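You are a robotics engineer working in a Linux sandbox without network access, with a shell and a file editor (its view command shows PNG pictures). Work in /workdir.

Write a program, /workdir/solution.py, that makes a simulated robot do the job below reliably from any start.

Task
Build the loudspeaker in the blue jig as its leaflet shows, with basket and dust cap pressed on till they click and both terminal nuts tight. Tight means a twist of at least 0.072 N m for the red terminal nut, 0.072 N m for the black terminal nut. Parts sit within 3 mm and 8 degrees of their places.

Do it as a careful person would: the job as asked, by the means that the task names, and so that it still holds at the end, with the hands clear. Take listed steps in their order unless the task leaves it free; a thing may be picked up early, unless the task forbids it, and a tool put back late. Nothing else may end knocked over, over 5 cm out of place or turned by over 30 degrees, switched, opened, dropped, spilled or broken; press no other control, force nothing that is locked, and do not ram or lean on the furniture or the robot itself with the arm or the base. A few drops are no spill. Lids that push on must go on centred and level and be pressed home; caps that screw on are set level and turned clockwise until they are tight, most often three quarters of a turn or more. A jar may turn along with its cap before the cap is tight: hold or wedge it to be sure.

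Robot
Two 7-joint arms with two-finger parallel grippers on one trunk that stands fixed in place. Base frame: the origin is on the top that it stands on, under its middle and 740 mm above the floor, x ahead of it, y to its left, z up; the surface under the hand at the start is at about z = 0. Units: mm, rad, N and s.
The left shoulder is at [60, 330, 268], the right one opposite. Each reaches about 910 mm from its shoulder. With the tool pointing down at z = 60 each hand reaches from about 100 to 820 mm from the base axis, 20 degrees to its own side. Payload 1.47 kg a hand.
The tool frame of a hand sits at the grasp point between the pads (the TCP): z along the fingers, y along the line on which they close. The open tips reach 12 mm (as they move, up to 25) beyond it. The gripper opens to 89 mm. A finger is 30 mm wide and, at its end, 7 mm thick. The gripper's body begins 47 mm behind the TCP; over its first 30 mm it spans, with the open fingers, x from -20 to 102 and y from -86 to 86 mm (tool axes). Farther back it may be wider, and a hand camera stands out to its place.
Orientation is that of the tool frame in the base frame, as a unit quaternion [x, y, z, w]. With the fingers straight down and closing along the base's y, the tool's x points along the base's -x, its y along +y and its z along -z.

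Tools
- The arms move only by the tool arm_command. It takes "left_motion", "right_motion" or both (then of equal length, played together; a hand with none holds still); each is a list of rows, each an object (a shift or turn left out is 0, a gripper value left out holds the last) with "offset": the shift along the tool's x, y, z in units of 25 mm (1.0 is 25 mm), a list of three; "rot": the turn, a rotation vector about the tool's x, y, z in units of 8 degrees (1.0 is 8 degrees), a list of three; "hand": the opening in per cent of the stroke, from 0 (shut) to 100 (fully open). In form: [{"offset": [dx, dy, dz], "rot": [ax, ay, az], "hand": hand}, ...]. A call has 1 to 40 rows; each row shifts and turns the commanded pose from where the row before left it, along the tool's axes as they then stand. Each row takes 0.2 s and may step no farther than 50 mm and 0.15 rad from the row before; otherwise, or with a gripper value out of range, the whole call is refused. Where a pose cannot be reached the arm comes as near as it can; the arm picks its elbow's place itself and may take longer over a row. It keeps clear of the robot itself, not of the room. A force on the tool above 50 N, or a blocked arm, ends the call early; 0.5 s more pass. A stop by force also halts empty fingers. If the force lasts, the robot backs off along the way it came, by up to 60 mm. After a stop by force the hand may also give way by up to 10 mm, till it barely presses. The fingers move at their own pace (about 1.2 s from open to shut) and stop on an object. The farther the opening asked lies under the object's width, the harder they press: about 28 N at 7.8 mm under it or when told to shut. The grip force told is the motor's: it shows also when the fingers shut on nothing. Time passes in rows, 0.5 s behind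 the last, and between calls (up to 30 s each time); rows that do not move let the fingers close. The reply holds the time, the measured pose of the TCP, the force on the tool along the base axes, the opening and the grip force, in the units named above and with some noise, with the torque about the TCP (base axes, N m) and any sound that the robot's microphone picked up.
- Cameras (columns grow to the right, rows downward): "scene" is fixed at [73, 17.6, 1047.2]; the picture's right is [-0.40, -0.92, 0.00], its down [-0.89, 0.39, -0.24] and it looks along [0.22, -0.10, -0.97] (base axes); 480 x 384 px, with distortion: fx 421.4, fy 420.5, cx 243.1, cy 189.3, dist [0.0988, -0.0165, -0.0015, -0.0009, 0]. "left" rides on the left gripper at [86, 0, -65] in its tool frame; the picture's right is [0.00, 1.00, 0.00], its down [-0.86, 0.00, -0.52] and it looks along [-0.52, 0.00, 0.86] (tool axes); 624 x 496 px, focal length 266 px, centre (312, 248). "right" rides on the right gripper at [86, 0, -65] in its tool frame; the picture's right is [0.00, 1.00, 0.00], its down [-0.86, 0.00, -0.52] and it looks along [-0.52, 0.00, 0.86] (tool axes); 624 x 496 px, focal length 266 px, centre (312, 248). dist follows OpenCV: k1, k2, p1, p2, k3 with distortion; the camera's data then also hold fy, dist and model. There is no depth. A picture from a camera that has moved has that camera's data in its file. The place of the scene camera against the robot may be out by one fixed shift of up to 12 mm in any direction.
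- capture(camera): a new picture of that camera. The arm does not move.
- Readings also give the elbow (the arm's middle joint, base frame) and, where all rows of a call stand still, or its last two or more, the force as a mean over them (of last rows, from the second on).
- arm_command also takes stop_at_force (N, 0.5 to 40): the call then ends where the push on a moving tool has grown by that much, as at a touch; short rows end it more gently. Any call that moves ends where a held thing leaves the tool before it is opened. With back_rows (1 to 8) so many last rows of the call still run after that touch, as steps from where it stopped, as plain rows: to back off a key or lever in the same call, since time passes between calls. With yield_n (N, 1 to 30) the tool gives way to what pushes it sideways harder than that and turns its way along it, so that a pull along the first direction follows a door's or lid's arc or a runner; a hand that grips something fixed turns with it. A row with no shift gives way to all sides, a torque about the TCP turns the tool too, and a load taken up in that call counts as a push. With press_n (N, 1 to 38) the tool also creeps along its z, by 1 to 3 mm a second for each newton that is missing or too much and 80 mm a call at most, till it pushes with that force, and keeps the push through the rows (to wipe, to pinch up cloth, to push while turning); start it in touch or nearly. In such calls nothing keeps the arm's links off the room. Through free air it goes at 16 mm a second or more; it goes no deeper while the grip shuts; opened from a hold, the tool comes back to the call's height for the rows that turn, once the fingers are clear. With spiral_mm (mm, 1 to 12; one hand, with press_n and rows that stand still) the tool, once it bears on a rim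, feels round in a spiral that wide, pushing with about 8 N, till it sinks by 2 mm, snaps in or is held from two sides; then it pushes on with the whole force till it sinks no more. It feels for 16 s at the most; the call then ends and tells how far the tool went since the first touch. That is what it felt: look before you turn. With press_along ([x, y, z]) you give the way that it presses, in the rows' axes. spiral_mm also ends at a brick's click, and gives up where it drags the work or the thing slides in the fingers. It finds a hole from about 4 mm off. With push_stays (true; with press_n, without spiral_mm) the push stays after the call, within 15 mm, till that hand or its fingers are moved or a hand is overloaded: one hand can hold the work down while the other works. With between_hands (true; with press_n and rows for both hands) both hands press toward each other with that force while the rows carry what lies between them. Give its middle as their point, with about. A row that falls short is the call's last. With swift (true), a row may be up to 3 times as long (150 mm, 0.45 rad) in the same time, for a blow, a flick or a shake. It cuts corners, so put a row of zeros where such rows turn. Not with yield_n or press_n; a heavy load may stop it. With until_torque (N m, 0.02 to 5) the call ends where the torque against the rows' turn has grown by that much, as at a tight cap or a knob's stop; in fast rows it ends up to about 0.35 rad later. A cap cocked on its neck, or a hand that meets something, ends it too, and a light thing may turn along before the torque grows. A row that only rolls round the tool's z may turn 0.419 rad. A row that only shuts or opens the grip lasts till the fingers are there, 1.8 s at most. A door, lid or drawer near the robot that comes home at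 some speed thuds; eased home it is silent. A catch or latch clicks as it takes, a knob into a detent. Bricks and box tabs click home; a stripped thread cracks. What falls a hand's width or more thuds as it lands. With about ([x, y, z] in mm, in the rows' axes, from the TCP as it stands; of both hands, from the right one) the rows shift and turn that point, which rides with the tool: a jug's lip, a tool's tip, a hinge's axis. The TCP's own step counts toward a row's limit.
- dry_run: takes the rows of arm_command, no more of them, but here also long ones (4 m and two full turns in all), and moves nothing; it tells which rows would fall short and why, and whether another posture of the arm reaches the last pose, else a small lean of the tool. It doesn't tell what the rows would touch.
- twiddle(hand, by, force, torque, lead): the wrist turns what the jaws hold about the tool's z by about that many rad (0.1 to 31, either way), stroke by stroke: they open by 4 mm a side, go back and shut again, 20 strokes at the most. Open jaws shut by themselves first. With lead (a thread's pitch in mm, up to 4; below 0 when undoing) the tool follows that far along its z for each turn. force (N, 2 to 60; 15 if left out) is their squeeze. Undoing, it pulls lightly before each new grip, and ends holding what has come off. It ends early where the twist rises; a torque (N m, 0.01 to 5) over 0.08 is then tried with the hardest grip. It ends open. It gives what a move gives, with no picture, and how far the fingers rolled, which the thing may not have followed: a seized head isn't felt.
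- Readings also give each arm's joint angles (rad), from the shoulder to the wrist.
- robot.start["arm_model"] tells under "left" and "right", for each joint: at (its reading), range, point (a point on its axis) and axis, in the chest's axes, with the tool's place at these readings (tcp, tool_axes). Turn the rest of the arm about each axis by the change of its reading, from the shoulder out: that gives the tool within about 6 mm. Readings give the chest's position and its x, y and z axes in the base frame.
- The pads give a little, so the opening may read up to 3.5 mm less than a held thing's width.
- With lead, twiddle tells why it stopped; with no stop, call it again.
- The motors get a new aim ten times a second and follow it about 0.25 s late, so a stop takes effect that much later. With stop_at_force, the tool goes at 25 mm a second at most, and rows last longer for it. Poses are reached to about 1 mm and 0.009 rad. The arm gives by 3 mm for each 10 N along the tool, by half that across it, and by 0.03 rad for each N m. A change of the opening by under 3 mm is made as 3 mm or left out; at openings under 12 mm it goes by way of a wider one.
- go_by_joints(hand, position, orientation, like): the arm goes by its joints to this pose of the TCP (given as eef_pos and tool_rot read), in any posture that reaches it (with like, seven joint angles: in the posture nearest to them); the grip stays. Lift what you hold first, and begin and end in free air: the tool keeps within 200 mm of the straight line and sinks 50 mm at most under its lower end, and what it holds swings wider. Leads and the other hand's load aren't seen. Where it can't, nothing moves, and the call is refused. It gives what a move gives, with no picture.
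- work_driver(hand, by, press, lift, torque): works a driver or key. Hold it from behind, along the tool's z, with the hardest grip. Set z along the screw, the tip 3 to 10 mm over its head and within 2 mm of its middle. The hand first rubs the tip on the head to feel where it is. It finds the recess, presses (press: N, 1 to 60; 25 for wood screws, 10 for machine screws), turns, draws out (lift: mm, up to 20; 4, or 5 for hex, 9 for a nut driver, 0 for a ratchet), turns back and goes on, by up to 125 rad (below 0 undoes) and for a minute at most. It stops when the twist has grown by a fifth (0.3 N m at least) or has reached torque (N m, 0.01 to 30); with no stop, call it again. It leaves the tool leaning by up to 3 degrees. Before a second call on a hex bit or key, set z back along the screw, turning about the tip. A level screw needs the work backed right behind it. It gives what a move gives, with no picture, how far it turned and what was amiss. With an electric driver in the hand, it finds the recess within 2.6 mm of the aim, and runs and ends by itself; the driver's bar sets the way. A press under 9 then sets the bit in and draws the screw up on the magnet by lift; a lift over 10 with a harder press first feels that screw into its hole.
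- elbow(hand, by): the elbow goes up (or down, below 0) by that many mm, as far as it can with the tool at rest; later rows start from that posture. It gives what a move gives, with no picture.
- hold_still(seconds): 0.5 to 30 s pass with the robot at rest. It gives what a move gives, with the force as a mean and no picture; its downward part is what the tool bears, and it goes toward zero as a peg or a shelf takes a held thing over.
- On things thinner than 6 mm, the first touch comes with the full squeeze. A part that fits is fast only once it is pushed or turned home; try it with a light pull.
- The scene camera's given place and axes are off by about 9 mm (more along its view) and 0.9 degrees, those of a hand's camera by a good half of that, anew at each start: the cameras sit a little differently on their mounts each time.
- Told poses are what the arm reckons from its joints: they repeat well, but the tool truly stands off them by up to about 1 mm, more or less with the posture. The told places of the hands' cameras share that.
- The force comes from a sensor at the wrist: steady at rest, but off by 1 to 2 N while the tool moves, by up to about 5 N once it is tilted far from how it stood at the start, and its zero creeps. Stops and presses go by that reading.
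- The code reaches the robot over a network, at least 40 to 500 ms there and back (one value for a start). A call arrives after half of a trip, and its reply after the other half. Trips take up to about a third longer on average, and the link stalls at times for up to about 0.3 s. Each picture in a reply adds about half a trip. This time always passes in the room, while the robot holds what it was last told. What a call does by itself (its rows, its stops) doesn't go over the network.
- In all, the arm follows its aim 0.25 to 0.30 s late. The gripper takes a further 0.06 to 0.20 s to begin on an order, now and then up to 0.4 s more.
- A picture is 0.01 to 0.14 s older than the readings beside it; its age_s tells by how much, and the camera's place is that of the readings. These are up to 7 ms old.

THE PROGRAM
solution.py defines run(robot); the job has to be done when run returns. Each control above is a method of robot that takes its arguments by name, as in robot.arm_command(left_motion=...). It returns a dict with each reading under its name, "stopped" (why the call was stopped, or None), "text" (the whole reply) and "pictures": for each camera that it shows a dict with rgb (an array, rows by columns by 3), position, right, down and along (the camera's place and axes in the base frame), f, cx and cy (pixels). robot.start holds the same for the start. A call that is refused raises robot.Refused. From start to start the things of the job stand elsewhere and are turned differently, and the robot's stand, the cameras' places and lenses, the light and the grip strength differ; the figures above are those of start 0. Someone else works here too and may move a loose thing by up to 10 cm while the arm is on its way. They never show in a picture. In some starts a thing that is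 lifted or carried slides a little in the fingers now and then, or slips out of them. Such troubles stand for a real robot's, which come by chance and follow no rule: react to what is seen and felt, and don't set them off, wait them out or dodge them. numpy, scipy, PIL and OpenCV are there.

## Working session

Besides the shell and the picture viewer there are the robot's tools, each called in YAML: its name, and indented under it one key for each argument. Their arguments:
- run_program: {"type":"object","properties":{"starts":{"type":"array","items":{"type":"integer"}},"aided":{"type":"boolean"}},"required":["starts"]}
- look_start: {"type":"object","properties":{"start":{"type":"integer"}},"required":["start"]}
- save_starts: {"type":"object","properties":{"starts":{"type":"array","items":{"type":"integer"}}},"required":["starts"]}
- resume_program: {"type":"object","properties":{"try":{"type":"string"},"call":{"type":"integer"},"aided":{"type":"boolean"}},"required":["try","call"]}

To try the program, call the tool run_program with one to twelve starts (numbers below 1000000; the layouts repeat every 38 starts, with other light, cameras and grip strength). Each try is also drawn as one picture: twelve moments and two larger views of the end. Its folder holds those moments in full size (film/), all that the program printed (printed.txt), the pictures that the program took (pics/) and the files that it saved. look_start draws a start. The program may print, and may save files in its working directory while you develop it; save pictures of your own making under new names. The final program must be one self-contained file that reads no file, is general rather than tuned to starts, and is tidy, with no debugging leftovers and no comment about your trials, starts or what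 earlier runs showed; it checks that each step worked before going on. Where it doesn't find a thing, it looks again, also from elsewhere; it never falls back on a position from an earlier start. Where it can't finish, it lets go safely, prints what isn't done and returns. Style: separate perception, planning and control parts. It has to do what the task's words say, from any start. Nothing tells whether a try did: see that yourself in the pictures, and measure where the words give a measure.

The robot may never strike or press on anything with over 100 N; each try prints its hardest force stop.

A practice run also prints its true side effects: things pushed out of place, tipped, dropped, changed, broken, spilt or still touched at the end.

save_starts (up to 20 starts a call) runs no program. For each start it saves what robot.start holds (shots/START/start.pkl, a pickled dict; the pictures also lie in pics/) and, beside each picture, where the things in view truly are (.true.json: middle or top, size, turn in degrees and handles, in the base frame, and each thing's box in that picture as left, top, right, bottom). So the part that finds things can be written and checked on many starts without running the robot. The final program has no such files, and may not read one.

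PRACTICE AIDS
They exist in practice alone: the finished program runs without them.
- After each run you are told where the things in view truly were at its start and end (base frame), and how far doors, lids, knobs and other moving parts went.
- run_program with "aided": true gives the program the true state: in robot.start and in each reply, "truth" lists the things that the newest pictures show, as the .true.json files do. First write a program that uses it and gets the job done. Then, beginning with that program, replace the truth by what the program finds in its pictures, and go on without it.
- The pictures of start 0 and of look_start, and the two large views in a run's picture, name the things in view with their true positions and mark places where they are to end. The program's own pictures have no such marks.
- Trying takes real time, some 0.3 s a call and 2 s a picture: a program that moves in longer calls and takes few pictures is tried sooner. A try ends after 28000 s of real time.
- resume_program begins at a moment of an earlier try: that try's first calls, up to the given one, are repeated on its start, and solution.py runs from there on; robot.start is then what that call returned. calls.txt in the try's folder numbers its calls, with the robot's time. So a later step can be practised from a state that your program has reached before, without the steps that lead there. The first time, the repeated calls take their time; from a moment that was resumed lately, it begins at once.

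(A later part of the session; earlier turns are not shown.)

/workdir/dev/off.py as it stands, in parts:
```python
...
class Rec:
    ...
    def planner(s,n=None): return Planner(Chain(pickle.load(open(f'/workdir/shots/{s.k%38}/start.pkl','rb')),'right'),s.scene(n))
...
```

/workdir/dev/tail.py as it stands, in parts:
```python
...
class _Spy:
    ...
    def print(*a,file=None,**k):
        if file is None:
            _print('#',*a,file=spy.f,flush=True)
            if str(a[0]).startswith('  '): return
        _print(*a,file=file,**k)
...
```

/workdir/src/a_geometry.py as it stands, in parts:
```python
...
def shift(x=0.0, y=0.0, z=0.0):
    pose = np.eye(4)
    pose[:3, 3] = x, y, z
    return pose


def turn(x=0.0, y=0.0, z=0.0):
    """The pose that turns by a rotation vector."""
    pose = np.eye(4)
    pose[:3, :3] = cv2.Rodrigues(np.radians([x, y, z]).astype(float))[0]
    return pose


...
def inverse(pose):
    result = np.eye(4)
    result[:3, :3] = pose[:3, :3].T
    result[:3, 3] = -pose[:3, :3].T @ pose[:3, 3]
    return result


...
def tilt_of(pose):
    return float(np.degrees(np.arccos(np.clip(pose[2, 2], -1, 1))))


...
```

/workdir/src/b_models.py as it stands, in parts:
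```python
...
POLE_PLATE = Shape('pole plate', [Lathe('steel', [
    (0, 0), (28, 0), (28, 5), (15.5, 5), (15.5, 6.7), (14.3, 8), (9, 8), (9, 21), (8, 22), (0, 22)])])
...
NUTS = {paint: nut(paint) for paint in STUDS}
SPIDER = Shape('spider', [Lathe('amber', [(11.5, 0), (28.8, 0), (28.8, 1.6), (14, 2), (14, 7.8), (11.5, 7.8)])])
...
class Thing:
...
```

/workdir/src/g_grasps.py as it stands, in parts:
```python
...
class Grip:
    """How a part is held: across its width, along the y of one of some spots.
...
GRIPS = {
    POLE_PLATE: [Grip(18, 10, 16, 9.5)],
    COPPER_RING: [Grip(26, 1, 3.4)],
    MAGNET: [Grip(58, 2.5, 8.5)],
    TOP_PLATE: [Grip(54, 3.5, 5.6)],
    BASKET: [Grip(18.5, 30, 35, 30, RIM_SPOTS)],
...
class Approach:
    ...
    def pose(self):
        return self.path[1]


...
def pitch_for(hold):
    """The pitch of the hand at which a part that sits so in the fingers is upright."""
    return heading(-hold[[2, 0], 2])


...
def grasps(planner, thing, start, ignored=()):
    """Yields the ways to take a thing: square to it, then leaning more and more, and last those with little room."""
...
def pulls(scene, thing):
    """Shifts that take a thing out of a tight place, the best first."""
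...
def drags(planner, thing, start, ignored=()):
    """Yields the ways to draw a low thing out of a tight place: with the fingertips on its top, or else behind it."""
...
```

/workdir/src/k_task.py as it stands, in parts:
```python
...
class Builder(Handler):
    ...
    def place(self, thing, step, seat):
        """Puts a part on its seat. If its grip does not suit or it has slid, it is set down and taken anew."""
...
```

run_program:
  starts: [289,290,291,292,293,294,295,296,297,298,299,300]
  aided: true

```text
start 289: the program ran to its end; ended at 786 s after 332 calls; force stops 0; side effects: none; picture: runs/069_start289/film.png
truly, at the start (base frame, mm): pole plate middle [104.0, -127.0, 11.0], turned 77.0 degrees; copper ring middle [171.0, -137.0, 3.0], turned -24.0 degrees; ring magnet middle [156.0, -218.0, 6.0], turned -7.0 degrees; top plate middle [226.0, 128.0, 6.0], turned 174.0 degrees; red terminal collar middle [212.0, -551.0, 4.0], turned 150.0 degrees; black terminal collar middle [308.0, -535.0, 4.0], turned 111.0 degrees; yellow spider middle [179.0, -415.0, 4.0], turned 84.0 degrees; speaker cone middle [451.0, -188.0, 24.0], turned -169.0 degrees; gasket segment middle [262.0, -397.0, 5.0], turned -77.0 degrees; gasket segment middle [443.0, -349.0, 5.0], turned -160.0 degrees; gasket segment middle [237.0, -284.0, 5.0], turned -66.0 degrees; gasket segment middle [452.0, -415.0, 5.0], turned 0.0 degrees; speaker basket middle [421.0, 29.0, 29.0], turned -109.0 degrees; red terminal nut middle [335.0, -342.0, 6.0], turned 50.0 degrees; dust cap middle [246.0, -187.0, 7.0], turned 67.0 degrees; port tube middle [510.0, 230.0, 24.0], turned -90.0 degrees
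truly, at the end (base frame, mm): pole plate middle [192.0, -146.0, 14.0], turned 71.0 degrees; copper ring middle [168.0, -132.0, 3.0], turned -35.0 degrees; ring magnet middle [156.0, -218.0, 6.0], turned -7.0 degrees; top plate middle [226.0, 128.0, 6.0], turned 174.0 degrees; red terminal collar middle [212.0, -551.0, 4.0], turned 150.0 degrees; black terminal collar middle [308.0, -535.0, 4.0], turned 111.0 degrees; yellow spider middle [179.0, -415.0, 4.0], turned 84.0 degrees; speaker cone middle [479.0, -238.0, 25.0], turned -169.0 degrees; gasket segment middle [262.0, -397.0, 5.0], turned -77.0 degrees; gasket segment middle [443.0, -349.0, 5.0], turned -160.0 degrees; gasket segment middle [234.0, -291.0, 5.0], turned -52.0 degrees; gasket segment middle [452.0, -415.0, 5.0], turned 0.0 degrees; speaker basket middle [421.0, 29.0, 29.0], turned -109.0 degrees; red terminal nut middle [335.0, -342.0, 6.0], turned 50.0 degrees; black terminal nut middle [117.0, -424.0, 6.0], turned -35.0 degrees; dust cap middle [230.0, -250.0, 7.0], turned 67.0 degrees
Moving the cone out of the way.
Trouble: the fingers do not hold the cone.
DROP pole plate [ 303. -200.  175.] -30
Trouble: the fingers do not hold the pole plate.
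Trouble: there is no way to take the pole plate.
Trouble: there is no way to take the pole plate.
Trouble: there is no way to take the pole plate.
Trouble: there is no way to take the pole plate.
Trouble: there is no way to take the pole plate.
Trouble: there is no way to take the pole plate.
Trouble: there is no way to take the pole plate.
Trouble: there is no way to take the pole plate.
Trouble: there is no way to take the pole plate.
Trouble: there is no way to take the pole plate.
Trouble: there is no way to take the pole plate.
Trouble: there is no way to take the pole plate.
Trouble: there is no way to take the pole plate.
Trouble: there is no way to take the pole plate.
Trouble: there is no way to take the pole plate.
Trouble: there is no way to take the pole plate.
Trouble: there is no way to take the pole plate.
Trouble: there is no way to take the pole plate.
Trouble: there is no way to take the pole plate.
Trouble: there is no way to take the pole plate.
Trouble: there is no way to take the pole plate.
Trouble: there is no way to take the pole plate.
Trouble: there is no way to take the pole plate.
Giving up: too many tries failed.
Not done: pole plate, copper ring, ring magnet, top plate, basket, black collar, red collar, red nut, black nut, spider, cone, dust cap, gasket segment, gasket segment, gasket segment, gasket segment
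cpu 275

start 290: the simulator could not run this start; take another

start 291: the program ran to its end; ended at 1989 s after 880 calls; force stops 0; side effects: none; picture: runs/069_start291/film.png
truly, at the start (base frame, mm): pole plate middle [313.0, -297.0, 11.0], turned -5.0 degrees; copper ring middle [202.0, -213.0, 3.0], turned -145.0 degrees; ring magnet middle [397.0, -73.0, 6.0], turned 148.0 degrees; top plate middle [187.0, -382.0, 6.0], turned 171.0 degrees; red terminal collar middle [210.0, -660.0, 4.0], turned -47.0 degrees; black terminal collar middle [504.0, -448.0, 4.0], turned -135.0 degrees; yellow spider middle [161.0, -495.0, 4.0], turned -30.0 degrees; speaker cone middle [384.0, -436.0, 31.0], turned -23.0 degrees; gasket segment middle [296.0, -651.0, 5.0], turned -103.0 degrees; gasket segment middle [290.0, -555.0, 5.0], turned -129.0 degrees; gasket segment middle [384.0, -688.0, 5.0], turned -102.0 degrees; gasket segment middle [96.0, -628.0, 5.0], turned 109.0 degrees; speaker basket middle [451.0, -210.0, 29.0], turned -101.0 degrees; red terminal nut middle [304.0, -772.0, 6.0], turned 86.0 degrees; black terminal nut middle [211.0, -591.0, 6.0], turned 1.0 degrees; dust cap middle [397.0, -323.0, 7.0], turned -12.0 degrees
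truly, at the end (base frame, mm): pole plate middle [386.0, -435.0, 17.0], turned -20.0 degrees; copper ring middle [386.0, -435.0, 17.0], turned 155.0 degrees; ring magnet middle [386.0, -435.0, 17.0], turned -65.0 degrees; top plate middle [386.0, -436.0, 26.0], turned -158.0 degrees; red terminal collar middle [308.0, -417.0, 71.0], turned -75.0 degrees; black terminal collar middle [308.0, -452.0, 71.0], turned -61.0 degrees; yellow spider middle [161.0, -495.0, 4.0], turned -30.0 degrees; speaker cone middle [259.0, -114.0, 24.0], turned 52.0 degrees; gasket segment middle [296.0, -651.0, 5.0], turned -103.0 degrees; gasket segment middle [290.0, -555.0, 5.0], turned -129.0 degrees; gasket segment middle [384.0, -688.0, 5.0], turned -102.0 degrees; gasket segment middle [96.0, -628.0, 5.0], turned 109.0 degrees; speaker basket middle [373.0, -435.0, 57.0], turned -90.0 degrees; red terminal nut middle [476.0, -789.0, 10.0], turned 88.0 degrees; black terminal nut middle [211.0, -591.0, 6.0], turned 1.0 degrees; dust cap middle [397.0, -323.0, 7.0], turned -12.0 degrees
Moving the cone out of the way.
Trouble: stopped (right hand): the held thing left the tool.
Moving the cone out of the way.
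DROP cone [ 265. -255.  149.] 0
Trouble: the fingers do not hold the cone.
Moving the cone out of the way.
DROP ring magnet [ 387. -332.  168.] -45
Trouble: the fingers do not hold the ring magnet.
Trouble: stopped in row 7 (right hand): the held thing left the tool.
Drawing the red nut into the open.
DROP red nut [ 387. -694.  150.] -45
Trouble: the fingers do not hold the red nut.
Trouble: there is no way to take the red nut.
Trouble: there is no way to take the red nut.
Trouble: there is no way to take the red nut.
Trouble: there is no way to take the red nut.
Trouble: there is no way to take the red nut.
Trouble: there is no way to take the red nut.
Trouble: there is no way to take the red nut.
Trouble: there is no way to take the red nut.
Trouble: there is no way to take the red nut.
Trouble: there is no way to take the red nut.
Trouble: there is no way to take the red nut.
Trouble: there is no way to take the red nut.
Trouble: there is no way to take the red nut.
Trouble: there is no way to take the red nut.
Trouble: there is no way to take the red nut.
Trouble: there is no way to take the red nut.
Trouble: there is no way to take the red nut.
Trouble: there is no way to take the red nut.
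Trouble: there is no way to take the red nut.
Trouble: there is no way to take the red nut.
Trouble: there is no way to take the red nut.
Trouble: there is no way to take the red nut.
Trouble: there is no way to take the red nut.
Trouble: there is no way to take the red nut.
Giving up: too many tries failed.
Not done: red nut, black nut, spider, cone, dust cap, gasket segment, gasket segment, gasket segment, gasket segment
cpu 3723

start 292: the simulator could not run this start; take another

start 293: the simulator could not run this start; take another

start 294: the simulator could not run this start; take another

start 295: the simulator could not run this start; take another

start 296: the program ran to its end; ended at 596 s after 301 calls; force stops 0; side effects: none; picture: runs/069_start296/film.png
truly, at the start (base frame, mm): pole plate middle [218.0, -15.0, 11.0], turned -7.0 degrees; copper ring middle [166.0, -274.0, 3.0], turned -91.0 degrees; ring magnet middle [238.0, 100.0, 6.0], turned -107.0 degrees; top plate middle [218.0, 206.0, 6.0], turned -45.0 degrees; yellow spider middle [277.0, -379.0, 4.0], turned 96.0 degrees; speaker cone middle [478.0, -420.0, 24.0], turned -83.0 degrees; gasket segment middle [150.0, -402.0, 5.0], turned 3.0 degrees; gasket segment middle [383.0, -463.0, 5.0], turned -142.0 degrees; gasket segment middle [385.0, -212.0, 5.0], turned 84.0 degrees; speaker basket middle [367.0, 95.0, 29.0], turned -90.0 degrees; red terminal nut middle [320.0, -31.0, 6.0], turned 60.0 degrees; black terminal nut middle [231.0, -285.0, 6.0], turned -149.0 degrees; dust cap middle [272.0, -228.0, 7.0], turned 52.0 degrees; loudspeaker leaflet middle [539.0, -135.0, 133.0], turned -90.0 degrees; cone stand middle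 [390.0, -380.0, 12.0], turned -90.0 degrees
truly, at the end (base frame, mm): pole plate middle [254.0, 0.0, 14.0], turned 54.0 degrees; copper ring middle [166.0, -274.0, 3.0], turned -91.0 degrees; ring magnet middle [238.0, 100.0, 6.0], turned -107.0 degrees; top plate middle [218.0, 206.0, 6.0], turned -45.0 degrees; red terminal collar middle [59.0, -157.0, 4.0], turned -74.0 degrees; black terminal collar middle [96.0, -97.0, 4.0], turned -6.0 degrees; yellow spider middle [277.0, -379.0, 4.0], turned 96.0 degrees; speaker cone middle [478.0, -420.0, 24.0], turned -83.0 degrees; gasket segment middle [150.0, -402.0, 5.0], turned 3.0 degrees; gasket segment middle [383.0, -463.0, 5.0], turned -142.0 degrees; gasket segment middle [-23.0, -183.0, 5.0], turned -48.0 degrees; gasket segment middle [385.0, -212.0, 5.0], turned 84.0 degrees; speaker basket middle [367.0, 95.0, 29.0], turned -90.0 degrees; red terminal nut middle [320.0, -31.0, 6.0], turned 60.0 degrees; black terminal nut middle [231.0, -285.0, 6.0], turned -149.0 degrees; dust cap middle [272.0, -228.0, 7.0], turned 52.0 degrees
DROP pole plate [ 276. -118.  158.] 0
Trouble: the fingers do not hold the pole plate.
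Trouble: there is no way to take the pole plate.
Trouble: there is no way to take the pole plate.
Trouble: there is no way to take the pole plate.
Trouble: there is no way to take the pole plate.
Trouble: there is no way to take the pole plate.
Trouble: there is no way to take the pole plate.
Trouble: there is no way to take the pole plate.
Trouble: there is no way to take the pole plate.
Trouble: there is no way to take the pole plate.
Trouble: there is no way to take the pole plate.
Trouble: there is no way to take the pole plate.
Trouble: there is no way to take the pole plate.
Trouble: there is no way to take the pole plate.
Trouble: there is no way to take the pole plate.
Trouble: there is no way to take the pole plate.
Trouble: there is no way to take the pole plate.
Trouble: there is no way to take the pole plate.
Trouble: there is no way to take the pole plate.
Trouble: there is no way to take the pole plate.
Trouble: there is no way to take the pole plate.
Trouble: there is no way to take the pole plate.
Trouble: there is no way to take the pole plate.
Trouble: there is no way to take the pole plate.
Trouble: there is no way to take the pole plate.
Giving up: too many tries failed.
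Not done: pole plate, copper ring, ring magnet, top plate, basket, black collar, red collar, red nut, black nut, spider, cone, dust cap, gasket segment, gasket segment, gasket segment, gasket segment
cpu 261

start 297: the program ran to its end; ended at 2910 s after 1448 calls; force stops 0; side effects: none; picture: runs/069_start297/film.png
truly, at the start (base frame, mm): pole plate middle [126.0, -105.0, 11.0], turned 8.0 degrees; copper ring middle [358.0, -36.0, 3.0], turned -26.0 degrees; ring magnet middle [215.0, 171.0, 6.0], turned -110.0 degrees; top plate middle [239.0, -22.0, 6.0], turned -157.0 degrees; red terminal collar middle [233.0, -347.0, 4.0], turned -141.0 degrees; black terminal collar middle [348.0, -153.0, 4.0], turned -138.0 degrees; yellow spider middle [311.0, -249.0, 4.0], turned 160.0 degrees; speaker cone middle [314.0, -432.0, 24.0], turned 73.0 degrees; gasket segment middle [389.0, -232.0, 5.0], turned -78.0 degrees; gasket segment middle [113.0, -207.0, 5.0], turned 99.0 degrees; gasket segment middle [398.0, -462.0, 5.0], turned -152.0 degrees; gasket segment middle [159.0, -419.0, 5.0], turned -93.0 degrees; speaker basket middle [367.0, 95.0, 29.0], turned -90.0 degrees; red terminal nut middle [162.0, -306.0, 6.0], turned -163.0 degrees; dust cap middle [196.0, -251.0, 7.0], turned 67.0 degrees; cone stand middle [390.0, -380.0, 12.0], turned -90.0 degrees
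truly, at the end (base frame, mm): pole plate middle [286.0, -135.0, 17.0], turned -23.0 degrees; copper ring middle [285.0, -135.0, 17.0], turned -41.0 degrees; ring magnet middle [286.0, -135.0, 17.0], turned -158.0 degrees; top plate middle [286.0, -136.0, 26.0], turned 172.0 degrees; red terminal collar middle [209.0, -117.0, 71.0], turned -63.0 degrees; black terminal collar middle [209.0, -153.0, 71.0], turned -62.0 degrees; yellow spider middle [311.0, -259.0, 4.0], turned -157.0 degrees; speaker cone middle [314.0, -432.0, 24.0], turned 73.0 degrees; gasket segment middle [389.0, -232.0, 5.0], turned -78.0 degrees; gasket segment middle [113.0, -207.0, 5.0], turned 99.0 degrees; gasket segment middle [398.0, -462.0, 5.0], turned -152.0 degrees; gasket segment middle [159.0, -419.0, 5.0], turned -93.0 degrees; speaker basket middle [273.0, -135.0, 57.0], turned -91.0 degrees; red terminal nut middle [209.0, -117.0, 81.0], turned 179.0 degrees; black terminal nut middle [208.0, -153.0, 81.0], turned -129.0 degrees; dust cap middle [196.0, -251.0, 7.0], turned 67.0 degrees
DROP pole plate [141. -96. 148.] 25
Trouble: the fingers do not hold the pole plate.
DROP ring magnet [244.  40. 158.] -45
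Trouble: the fingers do not hold the ring magnet.
DROP red collar [ 326. -286.  148.] -45
Trouble: the fingers do not hold the red collar.
DROP red nut [ 339. -299.  144.] -30
Trouble: the fingers do not hold the red nut.
Drawing the black nut into the open.
DROP black nut [ 105. -111.  143.] -30
Trouble: the fingers do not hold the black nut.
Drawing the black nut into the open.
Trouble: there is no way to put the black nut down.
DROP spider [ 301. -207.  135.] 0
Trouble: the fingers do not hold the spider.
Trouble: there is no way to take the spider.
Trouble: there is no way to take the spider.
Trouble: there is no way to take the spider.
Trouble: there is no way to take the spider.
Trouble: there is no way to take the spider.
Trouble: there is no way to take the spider.
Trouble: there is no way to take the spider.
Trouble: there is no way to take the spider.
Trouble: there is no way to take the spider.
Trouble: there is no way to take the spider.
Trouble: there is no way to take the spider.
Trouble: there is no way to take the spider.
Trouble: there is no way to take the spider.
Trouble: there is no way to take the spider.
Trouble: there is no way to take the spider.
Trouble: there is no way to take the spider.
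Trouble: there is no way to take the spider.
Trouble: there is no way to take the spider.
Trouble: there is no way to take the spider.
Trouble: there is no way to take the spider.
Trouble: there is no way to take the spider.
Trouble: there is no way to take the spider.
Trouble: there is no way to take the spider.
Trouble: there is no way to take the spider.
Giving up: too many tries failed.
Not done: spider, cone, dust cap, gasket segment, gasket segment, gasket segment, gasket segment
cpu 647

start 298: the program did not end by itself; ended at 5249 s after 1836 calls; force stops 0; side effects: none; picture: runs/069_start298/film.png
truly, at the start (base frame, mm): pole plate middle [178.0, -467.0, 11.0], turned 51.0 degrees; copper ring middle [361.0, -202.0, 3.0], turned 41.0 degrees; ring magnet middle [119.0, -146.0, 6.0], turned 58.0 degrees; top plate middle [295.0, -93.0, 6.0], turned 140.0 degrees; red terminal collar middle [253.0, -325.0, 4.0], turned -144.0 degrees; black terminal collar middle [114.0, -227.0, 4.0], turned -159.0 degrees; yellow spider middle [482.0, -230.0, 4.0], turned 58.0 degrees; speaker cone middle [365.0, -588.0, 33.0], turned 98.0 degrees; gasket segment middle [362.0, -601.0, 5.0], turned 82.0 degrees; gasket segment middle [382.0, -450.0, 5.0], turned -104.0 degrees; gasket segment middle [284.0, -482.0, 5.0], turned -117.0 degrees; gasket segment middle [123.0, -554.0, 5.0], turned 166.0 degrees; speaker basket middle [562.0, -22.0, 29.0], turned 106.0 degrees; red terminal nut middle [407.0, -247.0, 6.0], turned -87.0 degrees; black terminal nut middle [263.0, -282.0, 6.0], turned 122.0 degrees; dust cap middle [493.0, -473.0, 7.0], turned 85.0 degrees
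truly, at the end (base frame, mm): pole plate middle [385.0, -335.0, 17.0], turned 46.0 degrees; copper ring middle [385.0, -334.0, 17.0], turned -48.0 degrees; ring magnet middle [386.0, -335.0, 17.0], turned -92.0 degrees; top plate middle [385.0, -334.0, 26.0], turned 95.0 degrees; red terminal collar middle [307.0, -317.0, 71.0], turned 136.0 degrees; black terminal collar middle [308.0, -354.0, 71.0], turned -73.0 degrees; yellow spider middle [482.0, -230.0, 4.0], turned 58.0 degrees; speaker cone middle [365.0, -588.0, 33.0], turned 98.0 degrees; gasket segment middle [362.0, -601.0, 5.0], turned 82.0 degrees; gasket segment middle [382.0, -450.0, 5.0], turned -104.0 degrees; gasket segment middle [284.0, -482.0, 5.0], turned -117.0 degrees; speaker basket middle [372.0, -335.0, 57.0], turned -89.0 degrees; red terminal nut middle [385.0, -340.0, 37.0], turned 22.0 degrees; black terminal nut middle [263.0, -282.0, 6.0], turned 122.0 degrees; dust cap middle [493.0, -473.0, 7.0], turned 85.0 degrees; loudspeaker leaflet middle [640.0, -340.0, 133.0], turned -91.0 degrees
DROP pole plate [ 201. -465.  135.] 0
Trouble: the fingers do not hold the pole plate.
Trouble: stopped in row 3 (right hand): the held thing left the tool.
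Drawing the pole plate into the open.
Trouble: it is not clear how the pole plate lies.
Drawing the pole plate into the open.
Drawing the pole plate into the open.
Trouble: it is not clear how the pole plate lies.
Drawing the pole plate into the open.
Drawing the pole plate into the open.
Trouble: it is not clear how the pole plate lies.
Drawing the pole plate into the open.
Drawing the pole plate into the open.
Drawing the pole plate into the open.
Trouble: it is not clear how the pole plate lies.
Trouble: stopped in row 3 (right hand): the force on the tool changed by as much as was asked.
Trouble: the dust cap is not where it was.
Trouble: the pole plate is not where it was.
The pole plate has slid in the fingers.
DROP copper ring [ 370. -256.  151.] -45
Trouble: the fingers do not hold the copper ring.
Trouble: stopped (right hand): the held thing left the tool.
DROP black collar [ 164. -212.  131.] 0
Trouble: the fingers do not hold the black collar.
DROP red nut [ 384. -338.  175.] -30
Trouble: the fingers do not hold the red nut.
Trouble: the red nut is not where it was.
Trouble: the red nut is not where it was.
Trouble: the red nut is not where it was.
Trouble: the red nut is not where it was.
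Trouble: the red nut is not where it was.
Trouble: the red nut is not where it was.
Trouble: the red nut is not where it was.
Trouble: the red nut is not where it was.
Trouble: the red nut is not where it was.
Trouble: the red nut is not where it was.
Trouble: the red nut is not where it was.
Trouble: the red nut is not where it was.
Trouble: the red nut is not where it was.
Trouble: the red nut is not where it was.
Trouble: the red nut is not where it was.
Trouble: there is no way to take the red nut.
Trouble: the red nut is not where it was.
Trouble: the red nut is not where it was.
Trouble: the red nut is not where it was.

start 299: the program ran to its end; ended at 532 s after 325 calls; force stops 0; side effects: none; picture: runs/069_start299/film.png
truly, at the start (base frame, mm): pole plate middle [331.0, -75.0, 11.0], turned -110.0 degrees; copper ring middle [340.0, 104.0, 3.0], turned 120.0 degrees; ring magnet middle [140.0, -156.0, 6.0], turned -108.0 degrees; top plate middle [272.0, 70.0, 6.0], turned -89.0 degrees; red terminal collar middle [263.0, -464.0, 4.0], turned -51.0 degrees; yellow spider middle [320.0, -384.0, 4.0], turned 10.0 degrees; speaker cone middle [370.0, -293.0, 30.0], turned -11.0 degrees; gasket segment middle [182.0, -280.0, 5.0], turned 40.0 degrees; gasket segment middle [386.0, -489.0, 5.0], turned 86.0 degrees; gasket segment middle [344.0, -570.0, 5.0], turned 172.0 degrees; speaker basket middle [467.0, -5.0, 29.0], turned -90.0 degrees; red terminal nut middle [474.0, -565.0, 6.0], turned -80.0 degrees; black terminal nut middle [334.0, -487.0, 6.0], turned 164.0 degrees; dust cap middle [245.0, -173.0, 7.0], turned -180.0 degrees; cone stand middle [490.0, -480.0, 12.0], turned -90.0 degrees; loudspeaker leaflet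 middle [648.0, -213.0, 133.0], turned -89.0 degrees
truly, at the end (base frame, mm): pole plate middle [386.0, -235.0, 17.0], turned 175.0 degrees; copper ring middle [382.0, -20.0, 3.0], turned 119.0 degrees; ring magnet middle [140.0, -156.0, 6.0], turned -108.0 degrees; top plate middle [272.0, 70.0, 6.0], turned -89.0 degrees; yellow spider middle [320.0, -384.0, 4.0], turned 10.0 degrees; speaker cone middle [337.0, -365.0, 25.0], turned 98.0 degrees; gasket segment middle [182.0, -280.0, 5.0], turned 40.0 degrees; gasket segment middle [170.0, -484.0, 5.0], turned 47.0 degrees; gasket segment middle [386.0, -489.0, 5.0], turned 86.0 degrees; gasket segment middle [344.0, -570.0, 5.0], turned 172.0 degrees; speaker basket middle [344.0, -263.0, 43.0], turned 22.0 degrees; black terminal nut middle [334.0, -487.0, 6.0], turned 164.0 degrees; dust cap middle [245.0, -173.0, 7.0], turned -180.0 degrees; cone stand middle [490.0, -480.0, 12.0], turned -90.0 degrees; loudspeaker leaflet middle [652.0, -214.0, 133.0], turned -90.0 degrees; two-way speaker leaflet middle [639.0, 490.0, 133.0], turned -90.0 degrees
no way to put the basket down.
Trouble: there is no way to put the basket down.
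Trouble: there is no way to put the basket down.
Trouble: there is no way to put the basket down.
Trouble: there is no way to put the basket down.
Trouble: there is no way to put the basket down.
Trouble: there is no way to put the basket down.
Trouble: there is no way to put the basket down.
Trouble: there is no way to put the basket down.
Trouble: there is no way to put the basket down.
Trouble: there is no way to put the basket down.
Trouble: there is no way to put the basket down.
Trouble: there is no way to put the basket down.
Trouble: there is no way to put the basket down.
Trouble: there is no way to put the basket down.
Trouble: there is no way to put the basket down.
Trouble: there is no way to put the basket down.
Trouble: there is no way to put the basket down.
Trouble: there is no way to put the basket down.
Trouble: there is no way to put the basket down.
Trouble: there is no way to put the basket down.
Giving up: too many tries failed.
Trouble: there is no way to put the basket down.
Trouble: there is no way to put the basket down.
Trouble: there is no way to put the basket down.
Trouble: there is no way to put the basket down.
Trouble: there is no way to put the basket down.
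Trouble: there is no way to put the basket down.
Trouble: there is no way to put the basket down.
Trouble: there is no way to put the basket down.
Trouble: there is no way to put the basket down.
Trouble: there is no way to put the basket down.
Trouble: there is no way to put the basket down.
Trouble: there is no way to put the basket down.
Trouble: there is no way to put the basket down.
Trouble: there is no way to put the basket down.
Trouble: there is no way to put the basket down.
Trouble: there is no way to put the basket down.
Trouble: there is no way to put the basket down.
Trouble: there is no way to put the basket down.
Trouble: there is no way to put the basket down.
Trouble: there is no way to put the basket down.
Trouble: there is no way to put the basket down.
Trouble: there is no way to put the basket down.
Trouble: there is no way to put the basket down.
Trouble: there is no way to put the basket down.
Trouble: there is no way to put the basket down.
The hand could not be taken clear.
Not done: copper ring, ring magnet, top plate, basket, black collar, red collar, red nut, black nut, spider, cone, dust cap, gasket segment, gasket segment, gasket segment, gasket segment
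cpu 79

start 300: the simulator could not run this start; take another
```

```bash
cd /workdir && ls runs | grep '^069' && ls -la runs/069_start289 && free -g && nproc
```

```text
069_start289
069_start290
069_start291
069_start292
069_start293
069_start294
069_start295
069_start296
069_start297
069_start298
069_start299
069_start300
total 29468
drwxr-xr-x   4 agent agent     4096 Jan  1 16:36 .
drwxr-xr-x 225 agent agent    12288 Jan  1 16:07 ..
-rw-r--r--   1 agent agent     7587 Jan  1  1970 calls.txt
drwxr-xr-x   2 agent agent     4096 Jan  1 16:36 film
-rw-r--r--   1 agent agent  1303997 Jan  1  1970 film.png
-rw-r--r--   1 agent agent    74141 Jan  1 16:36 log.txt
drwxr-xr-x   2 agent agent     4096 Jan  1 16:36 pics
-rw-r--r--   1 agent agent     1533 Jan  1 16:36 printed.txt
-rw-r--r--   1 agent agent 28603965 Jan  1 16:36 rec.pkl
-rw-r--r--   1 agent agent   139860 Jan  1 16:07 solution.py
               total        used        free      shared  buff/cache   available
Mem:               3           0           3           0           0           3
Swap:              0           0           0
2
```

```bash
cd /workdir && for r in runs/05[5-9]_* runs/06[0-7]_*; do if grep -q 'is built' $r/printed.txt 2>/dev/null; then grep '^Trouble' $r/printed.txt | sort | uniq -c | awk -v r=$r '$1>2{print r,$0}'; fi; done; for r in runs/06[0-7]_*; do grep -q 'is built' $r/printed.txt 2>/dev/null && grep '^cpu' $r/printed.txt; done | sort -k2 -n | tail -4; ls -la --time-style=full-iso runs/069_*/printed.txt | awk '{print $7,$9}'; ./pr 069_start299 130 | sed -n '/--- copper/,$p' | head -16; ./pr 069_start296 130 | sed -n '/DROP/,$p' | head -8; ./pr 069_start297 130 | sed -n '/DROP spider/,$p' | head -8;  ./pr 069_start298 130 | sed -n '/DROP red nut/,$p' | head -16; sed -n 39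,56p dev/off.py
```

```text
runs/063_start249       7 Trouble: no grip suits the red nut.
cpu 303
cpu 307
cpu 338
cpu 618
16:36:18.365099113 runs/069_start289/printed.txt
16:54:53.925146165 runs/069_start290/printed.txt
18:36:36.873403577 runs/069_start291/printed.txt
16:39:19.621106758 runs/069_start292/printed.txt
16:46:42.665125445 runs/069_start293/printed.txt
16:25:46.321072454 runs/069_start294/printed.txt
16:52:03.821138990 runs/069_start295/printed.txt
16:32:38.673089846 runs/069_start296/printed.txt
17:33:59.005245077 runs/069_start297/printed.txt
23:46:45.254188448 runs/069_start298/printed.txt
16:18:06.013053039 runs/069_start299/printed.txt
16:29:34.401082074 runs/069_start300/printed.txt
--- copper ring 210.7 117
locate copper ring [-0.2 0.6 -0.8] [341 102.2 -1.5] 0.99
down copper ring lean 0 26 0.0 True [-0.4 0.3 -0.4 -0.3 0 0.1]
Trouble: the fingers do not hold the copper ring.
found copper ring [386 29 0] 0 0.95
--- copper ring 245.0 135
Moving the basket out of the way.
locate basket [0.4 0.3 -0.6 0 0 0.3] [480.3 -6.5 -1.3] 0.8
down basket lean 0 18.5 18.1 False [-0.1 0.2 0 -0.1 0.1 0]
grip [-0.6 0.3 0 0 0 -0.1] 0.8
Trouble: there is no way to put the basket down.
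load 18.1 [-0.6 0.3 0 0 0 0.2] 0.5
aside [371 -46 54.] 0 [-0.3 0 -0.2 0.1 0.1 0.3]
--- copper ring 282.2 156
locate copper ring [-0.1 0.7 -1] [386.1 29.7 -1] 1.0
down copper ring lean 0 26 26.0 True [0.3 0 -0.3 0.1 0.1 0]
DROP pole plate [276 -118 158.] 0
Trouble: the fingers do not hold the pole plate.
found pole plate [249 -3 22.] 139 0.89
--- pole plate 182.8 107
either way [135.38 -3.59 0.67] [28.05 -1.89 0.41]
locate pole plate [-1.7 -1.7 -2.3 5 -1.3 0] [247.5 -4.7 19.6] 0.67
Trouble: there is no way to take the pole plate.
--- pole plate 204.9 115
DROP spider [301 -207 135.] 0
Trouble: the fingers do not hold the spider.
found spider [310 -259 0.] 0 0.6
--- spider 2222.4 1083
either way [0 -0.04 0.5] [180 0.38 0.99]
locate spider [-0.5 -0.1 8.2 180 0 0] [309.7 -258.6 8.2] 0.99
either way [180 0.37 0.99] [0 0.85 0.58]
locate spider [0.1 -0.1 0] [309.7 -258.8 8.2] 0.99
DROP red nut [384 -338 175.] -30
Trouble: the fingers do not hold the red nut.
found red nut [390 -334 39.] 104 0.59
--- red nut 2163.6 932
either way [94.37 22.5 0.32] [86.07 18.78 0.41]
locate red nut [-11.6 -2.7 -10.2 -18.8 -18.5 171.6] [378.7 -337 28.8] 0.41
Trouble: the red nut is not where it was.
found red nut [380 -345 41.] 89 0.57
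--- red nut 2255.1 965
either way [62.86 30.72 0.76] [89.03 31.89 0.44]
locate red nut [2.5 0.6 -2.3 23.1 -12.3 4.2] [382.4 -344.6 38.8] 0.76
either way [72.97 33.34 0.54] [110.57 35.49 0.47]
locate red nut [1.2 0.4 3.6 -8.2 6.3 0.6] [383.5 -344.1 42.5] 0.54
Trouble: the red nut is not where it was.
found red nut [383 -344 37.] 101 0.62
--- red nut 2389.1 1007
class Rec:
    def __init__(s,d):
        s.d=d=sorted(glob.glob(f'/workdir/runs/{d}'))[-1];s.__dict__.update(pickle.load(open(d+'/rec.pkl','rb')));s.last=s.states[max(s.states)]
        s.cam=Camera(s.shots[0]);s.cam.mount=s.last['mount'];s.cam.table_hue=s.last['hue'];s.c={};s.k=int(d.split('start')[-1].split('_')[0])
    def v(s,i):
        if i not in s.c: p=s.shots[i];s.c[i]=View(dict(p,rgb=cv2.imdecode(p['rgb'],1)),s.cam,p['w'],None);s.c[i].index=i
        return s.c[i]
    def V(s,r): return [s.v(i) for i in r]
    def scene(s,n=None):
        st=s.states[n] if n is not None else s.last;T=lambda t:t and Thing(SH[t[0]],t[1]);c=Scene()
        c.wall,c.jig,c.leaflet,c.loose,c.built=st['wall'],T(st['jig']),T(st['leaflet']),[T(t) for t in st['loose']],{k:T(t) for k,t in zip(STEPS,st['built']) if t};return c
    def planner(s,n=None): return Planner(Chain(pickle.load(open(f'/workdir/shots/{s.k%38}/start.pkl','rb')),'right'),s.scene(n))
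    def show(s,sel=lambda tag,name:True,n=6,size=300,pad=14):
        tile([draw(s.v(i),Thing(SH[name],pose),[Thing(SH[a],b) for a,b in o],size,pad,f'{i} {tag} {name}') for tag,name,pose,vs,m,o in s.notes if sel(tag,name) for i in vs],n)
    def pics(s,r,n=4,f=.6):
        ims=[cv2.resize(s.v(i).rgb[::-1,::-1,::-1],None,fx=f,fy=f,interpolation=cv2.INTER_AREA) for i in r]
        for i,im in zip(r,ims): cv2.putText(im,str(i),(2,14),0,.5,(0,255,255),1)
        tile(ims,n)
```

```bash
cd /workdir && for s in 290 292 293 294 295 300; do echo "== $s: $(tail -n 3 runs/069_start$s/printed.txt | tr '\n' '|' | cut -c1-200)"; tail -n 2 runs/069_start$s/log.txt 2>/dev/null | cut -c1-140; done; ./pr 069_start299 130 | grep -n -B12 -m2 'no way to put the basket' | tail -14; cat src/d_finding.py | sed -n '/^def stray_candidates/,/^def [a-z_]*(/p' | head -70; ls -la runs/069_start29[6-9]/rec.pkl
```

```text
== 290: Moving the gasket segment out of the way.|DROP red nut [ 323. -167.  177.] -45|Trouble: the fingers do not hold the red nut.|
#   found red nut [ 343. -191.   32.] 60 0.71
#   --- red nut 1535.9 749
== 292: Moving the cone out of the way.|DROP red nut [ 402. -254.  163.] -30|Trouble: the fingers do not hold the red nut.|
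#   found red nut [ 383. -237.   43.] 111 0.63
#   --- red nut 1129.1 581
== 293: Trouble: the fingers do not hold the red collar.|DROP red nut [ 387. -137.  163.] 0|Trouble: the fingers do not hold the red nut.|
#   found red nut [ 393. -136.   32.] 60 0.66
#   --- red nut 1090.7 637
== 294: Trouble: the fingers do not hold the ring magnet.|DROP red collar [ 361. -129.  180.] -30|Trouble: the fingers do not hold the red collar.|
#   found red collar [ 365. -141.   36.] 64 0.77
#   --- red collar 801.0 414
== 295: Trouble: the fingers do not hold the red nut.|DROP black nut [ 415. -254.  156.] 0|Trouble: the fingers do not hold the black nut.|
#   found black nut [ 396. -232.   32.] 45 0.6
#   --- black nut 1538.9 774
== 300: Trouble: the black collar is not where it was.|DROP red collar [ 364. -322.  162.] 0|Trouble: the fingers do not hold the red collar.|
#   found red collar [ 393. -339.   30.] 18 0.84
#   --- red collar 929.5 576
--
50-down basket lean 0 18.5 18.1 False [0 0.4 -0.1 -0.1 0.1 -0.2]
51-grip [-0.8 0.1 0 0 0 -0.1] 0.71
52-DROP basket [385 -234 186.] 0
53-Trouble: the fingers do not hold the basket.
54-forget cone [371 -276 13.]
55-found cone [337 -339 8.] 41 0.7
56-found basket [330 -233 23.] 28 0.66
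57---- copper ring 389.7 220
58-Moving the basket out of the way.
59-locate basket [0 0 0.3 -0.3 0.6 -0.5] [329.6 -233.4 23.2] 0.7
60-down basket lean 0 18.5 18.1 False [0.7 -0.3 1.6 0.3 -0.4 0.1]
61-grip [-1.7 -0.3 -0.4 -0.1 0.1 0.3] 0.77
62:Trouble: there is no way to put the basket down.
def stray_candidates(shape, views, scene, area):
    """Poses in which a part may lie that has fallen: any way up, on the table or on other things."""
    paints = [paint for paint, _ in Counter(shape.skin_paints).most_common()]
    traces, sparse = Traces(paints, views, scene.things()), slice(None, None, len(shape.skin) // 90 + 1)
    groups = [(paint, shape.skin[sparse][shape.skin_paints[sparse] == paint], 1) for paint in paints]
    axes = [np.arange(low, high, 4.0) for low, high in (*area.T, (3, 100))]
    spots = grid(*axes).reshape(*map(len, axes), 3)
    votes = np.maximum([traces.at(paints[0], slab) for slab in spots], 0) ** 2
    blots = ndimage.gaussian_filter(votes, np.array([1, 1, 0.4]) * shape.radius / 5)
    cells = np.argwhere((blots >= ndimage.maximum_filter(blots, 7)) & (blots > 0.1 * blots.max()))
    leans = [(0, 0)] + [(lean, yaw) for lean in (60, 120) for yaw in (lean, lean + 120, lean + 240)] + [(180, 0)]
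    for cell in sorted(cells, key=lambda cell: -blots[tuple(cell)])[:3]:
        for lean, yaw in leans if shape.round else itertools.product((0, 60), range(0, 360, 72)):
            pose = flat(*spots[tuple(cell)], yaw) @ turn(y=lean) @ shift(z=-shape.height / 2)
            spread = [3 + shape.radius / 6] * 3 + [25] * 3
            yield from resting_poses(paint_search(Thing(shape, pose), traces, spread, groups))


def find_jig(views, scene, area):
-rw-r--r-- 1 agent agent  36662057 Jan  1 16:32 runs/069_start296/rec.pkl
-rw-r--r-- 1 agent agent 121598583 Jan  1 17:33 runs/069_start297/rec.pkl
-rw-r--r-- 1 agent agent  22733951 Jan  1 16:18 runs/069_start299/rec.pkl
```

```bash
cd /workdir && head -3 dev/off.py && cat > /tmp/t1.py <<'EOF'
import time
exec(open('/workdir/dev/off.py').read())
for run,shape in (('069_start296',POLE_PLATE),('069_start297',SPIDER)):
    R=Rec(run);pl=R.planner();sc=pl.scene;t=[x for x in sc.loose if x.shape is shape][0];q=R.last['q']
    print(shape,t.place.round(),round(tilt_of(t.pose)),t.lowest)
    for extra in ([Grip(56,1.5,3.5,makeshift=True)] if shape is POLE_PLATE else [Grip(57.6,1,1,makeshift=True)],):
        old=GRIPS[shape];GRIPS[shape]=old+extra;t0=time.time()
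        g=list(itertools.islice(grasps(pl,t,q),40))
        print(len(g),time.time()-t0,[(x.width,x.lean,round(pitch_for(inverse(x.pose)@t.pose)),round(tilt_of(x.pose@turn(x=180)))) for x in g[:40:5]])
        GRIPS[shape]=old
EOF
timeout 120 python /tmp/t1.py
```

```text
import glob,pickle,json,time,sys,os
exec(''.join(open(f).read() for f in sorted(glob.glob('/workdir/src/*.py'))))
np.set_printoptions(precision=2,suppress=True,linewidth=170)
pole plate [249.  -3.  21.] 139 -1.2971871649675215
40 1.205899953842163 [(56, 50, -130, 15), (56, 50, -130, 13), (56, 50, -130, 15), (56, 50, -130, 13), (56, 50, 130, 13), (56, 50, 130, 15), (56, 50, 130, 22), (56, 50, 130, 22)]
spider [ 310. -259.    8.] 180 0.42603072005588505
40 15.691251277923584 [(57.6, 50, 130, 50), (57.6, 42, 138, 42), (57.6, 42, 138, 42), (57.6, 34, -146, 34), (57.6, 34, 146, 34), (57.6, 25, -155, 25), (57.6, 25, -155, 25), (57.6, 25, -155, 25)]
```

```bash
cd /workdir; ls -la --time-style=full-iso runs/069_start29[0345]/log.txt runs/069_start29[0345]/pics | grep -e log.txt | awk '{print $7,$9}'; for s in 293 294; do ls -t --time-style=full-iso -l runs/069_start$s/pics | sed -n 2p | awk '{print $7}'; done; sed -n '/^class Planner/,/def route/p' src/f_planning.py; cat > /tmp/t2.py <<'EOF'
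import time,resource
resource.setrlimit(resource.RLIMIT_AS,(2500<<20,2500<<20))
exec(open('/workdir/dev/off.py').read())
R=Rec('069_start297');pl=R.planner();sc=pl.scene;q=R.last['q'];del R
for k in list(sc.built):
    if k.shape in NUTS.values(): del sc.built[k]
t=Thing(NUTS['red'],shift(*(sc.jig.place+[8,-1,32]))@turn(x=60));sc.loose.append(t)
rss=lambda:resource.getrusage(resource.RUSAGE_SELF).ru_maxrss>>10
t0=time.time();print('rss',rss(),flush=True)
g=list(itertools.islice(grasps(pl,t,q),3));print('grasps',[(x.lean,x.easy) for x in g],time.time()-t0,rss(),flush=True)
t0=time.time();print('pulls',len(pulls(sc,t)),time.time()-t0,flush=True)
import signal
def h(*a): print('timeout',rss());sys.exit()
signal.signal(signal.SIGALRM,h);signal.alarm(40)
d=next(drags(pl,t,q),None);print('drag',d is not None,time.time()-t0,rss())
EOF
timeout 110 python /tmp/t2.py
```

```text
16:56:26.001150049 runs/069_start290/log.txt
16:47:55.601128521 runs/069_start293/log.txt
16:27:09.777075974 runs/069_start294/log.txt
16:53:59.637143875 runs/069_start295/log.txt
00:00:00.000000000
00:00:00.000000000
class Planner:
    """Tells how clear of the scene the arm is, and finds its routes."""

    SWIVELS = (0, 15, 30, 45, 60, -20)
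    LINK_MARGIN = 10.0
    TRAVEL_MARGIN = 18.0
    SHORT_SWING, LONG_SWING = 0.5, 0.9
    DRAWN_IN = (-0.4, 0, 2.75, 0, 0.9), (-1.1, 0, 2.6, 0, 1.65), (-0.9, 0, 1.6, 0, 2.4), (-0.3, 0, 0.6, 0, 0.6)

    def __init__(self, chain, scene):
        self.chain, self.scene = chain, scene

    def furniture_clearance(self, postures):
        """For each posture, the distance of the arm's links to the room."""
        balls, radii = self.chain.balls(postures, Chain.BALLS), Chain.BALLS[:, 4]
        return np.min([(block.distance(balls) - radii).min(1) for block in self.scene.furniture()], 0)

    def link_clearance(self, postures, margin=LINK_MARGIN):
        """For each posture, by how much the arm's links keep their distance from the room and from each other."""
        return np.minimum(self.furniture_clearance(postures) - margin, self.chain.self_clearance(postures))

    def postures(self, paths, tight=False):
        """For each short path of the tool: its postures, with the elbow as upright as is safe; and if it has any.

        In a tight place the links give up most of their margin.
        """
        paths = np.asarray(paths)
        chosen, gaps = np.zeros(paths.shape[:2] + (7,)), np.zeros(len(paths))
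        for swivel in self.SWIVELS:
            open_ = np.flatnonzero(gaps < 20)
            if len(open_):
                stages = [self.chain.postures(paths[open_, 0], swivel)]
                for poses in np.swapaxes(paths[open_, 1:], 0, 1):
                    stages.append(self.chain.follow(stages[-1][0], poses))
                gap = np.min([self.link_clearance(postures, 1.0 if tight else self.LINK_MARGIN) * reached
                              for postures, reached in stages], 0)
                better = gap > 1.1 * gaps[open_]
                chosen[open_[better]] = np.stack([postures for postures, _ in stages], 1)[better]
                gaps[open_[better]] = gap[better]
        return chosen, gaps > 0

    def room_clearance(self, postures, hand):
        """For each posture, the hand's distance to the room and to the robot itself."""
        tools = self.chain.tools(postures)
        skin, bulk = (points @ np.swapaxes(tools[:, :3, :3], 1, 2) + tools[:, None, :3, 3]
                      for points in (hand.skin, hand.bulk))
        gaps = [bulk[..., 2], *(block.distance(skin) for block in [*self.scene.furniture(), RIGHT_FOOT, RIGHT_COLUMN])]
        return np.min([self.chain.self_clearance(postures, hand.guards), *(gap.min(1) for gap in gaps)], 0)

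    def thing_clearance(self, tools, hand, ignored=()):
        """The least distance of the hand, in any of some poses, to the things on the table.

        The hand's body gives the work in the jig a wider berth.
        """
        least = 100.0
        for thing in self.scene.things():
            berth = 0 if thing in self.scene.loose else 6
            for tool in tools if thing not in ignored else ():
                back, size = inverse(tool), np.hypot(thing.shape.radius, thing.shape.height / 2)
                middle = carry(back, thing.middle)
                if length(middle) < size + 200:
                    boxes = [box for box in hand.boxes if box.distance(middle) - size < min(least, 25)]
                    skin = carry(back @ thing.pose, thing.shape.skin) if boxes else None
                    least = min([least] + [box.distance(skin).min() - berth * (box in HAND_BODY) for box in boxes])
        return least

    def clearance(self, postures, hand, ignored=()):
        return min(self.room_clearance(postures, hand).min(),
                   self.thing_clearance(self.chain.tools(postures), hand, ignored))

    def route(self, start, goal, hand, barred=None):
rss 231
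grasps [] 36.02449297904968 231
pulls 72 0.4278407096862793
timeout 231
```

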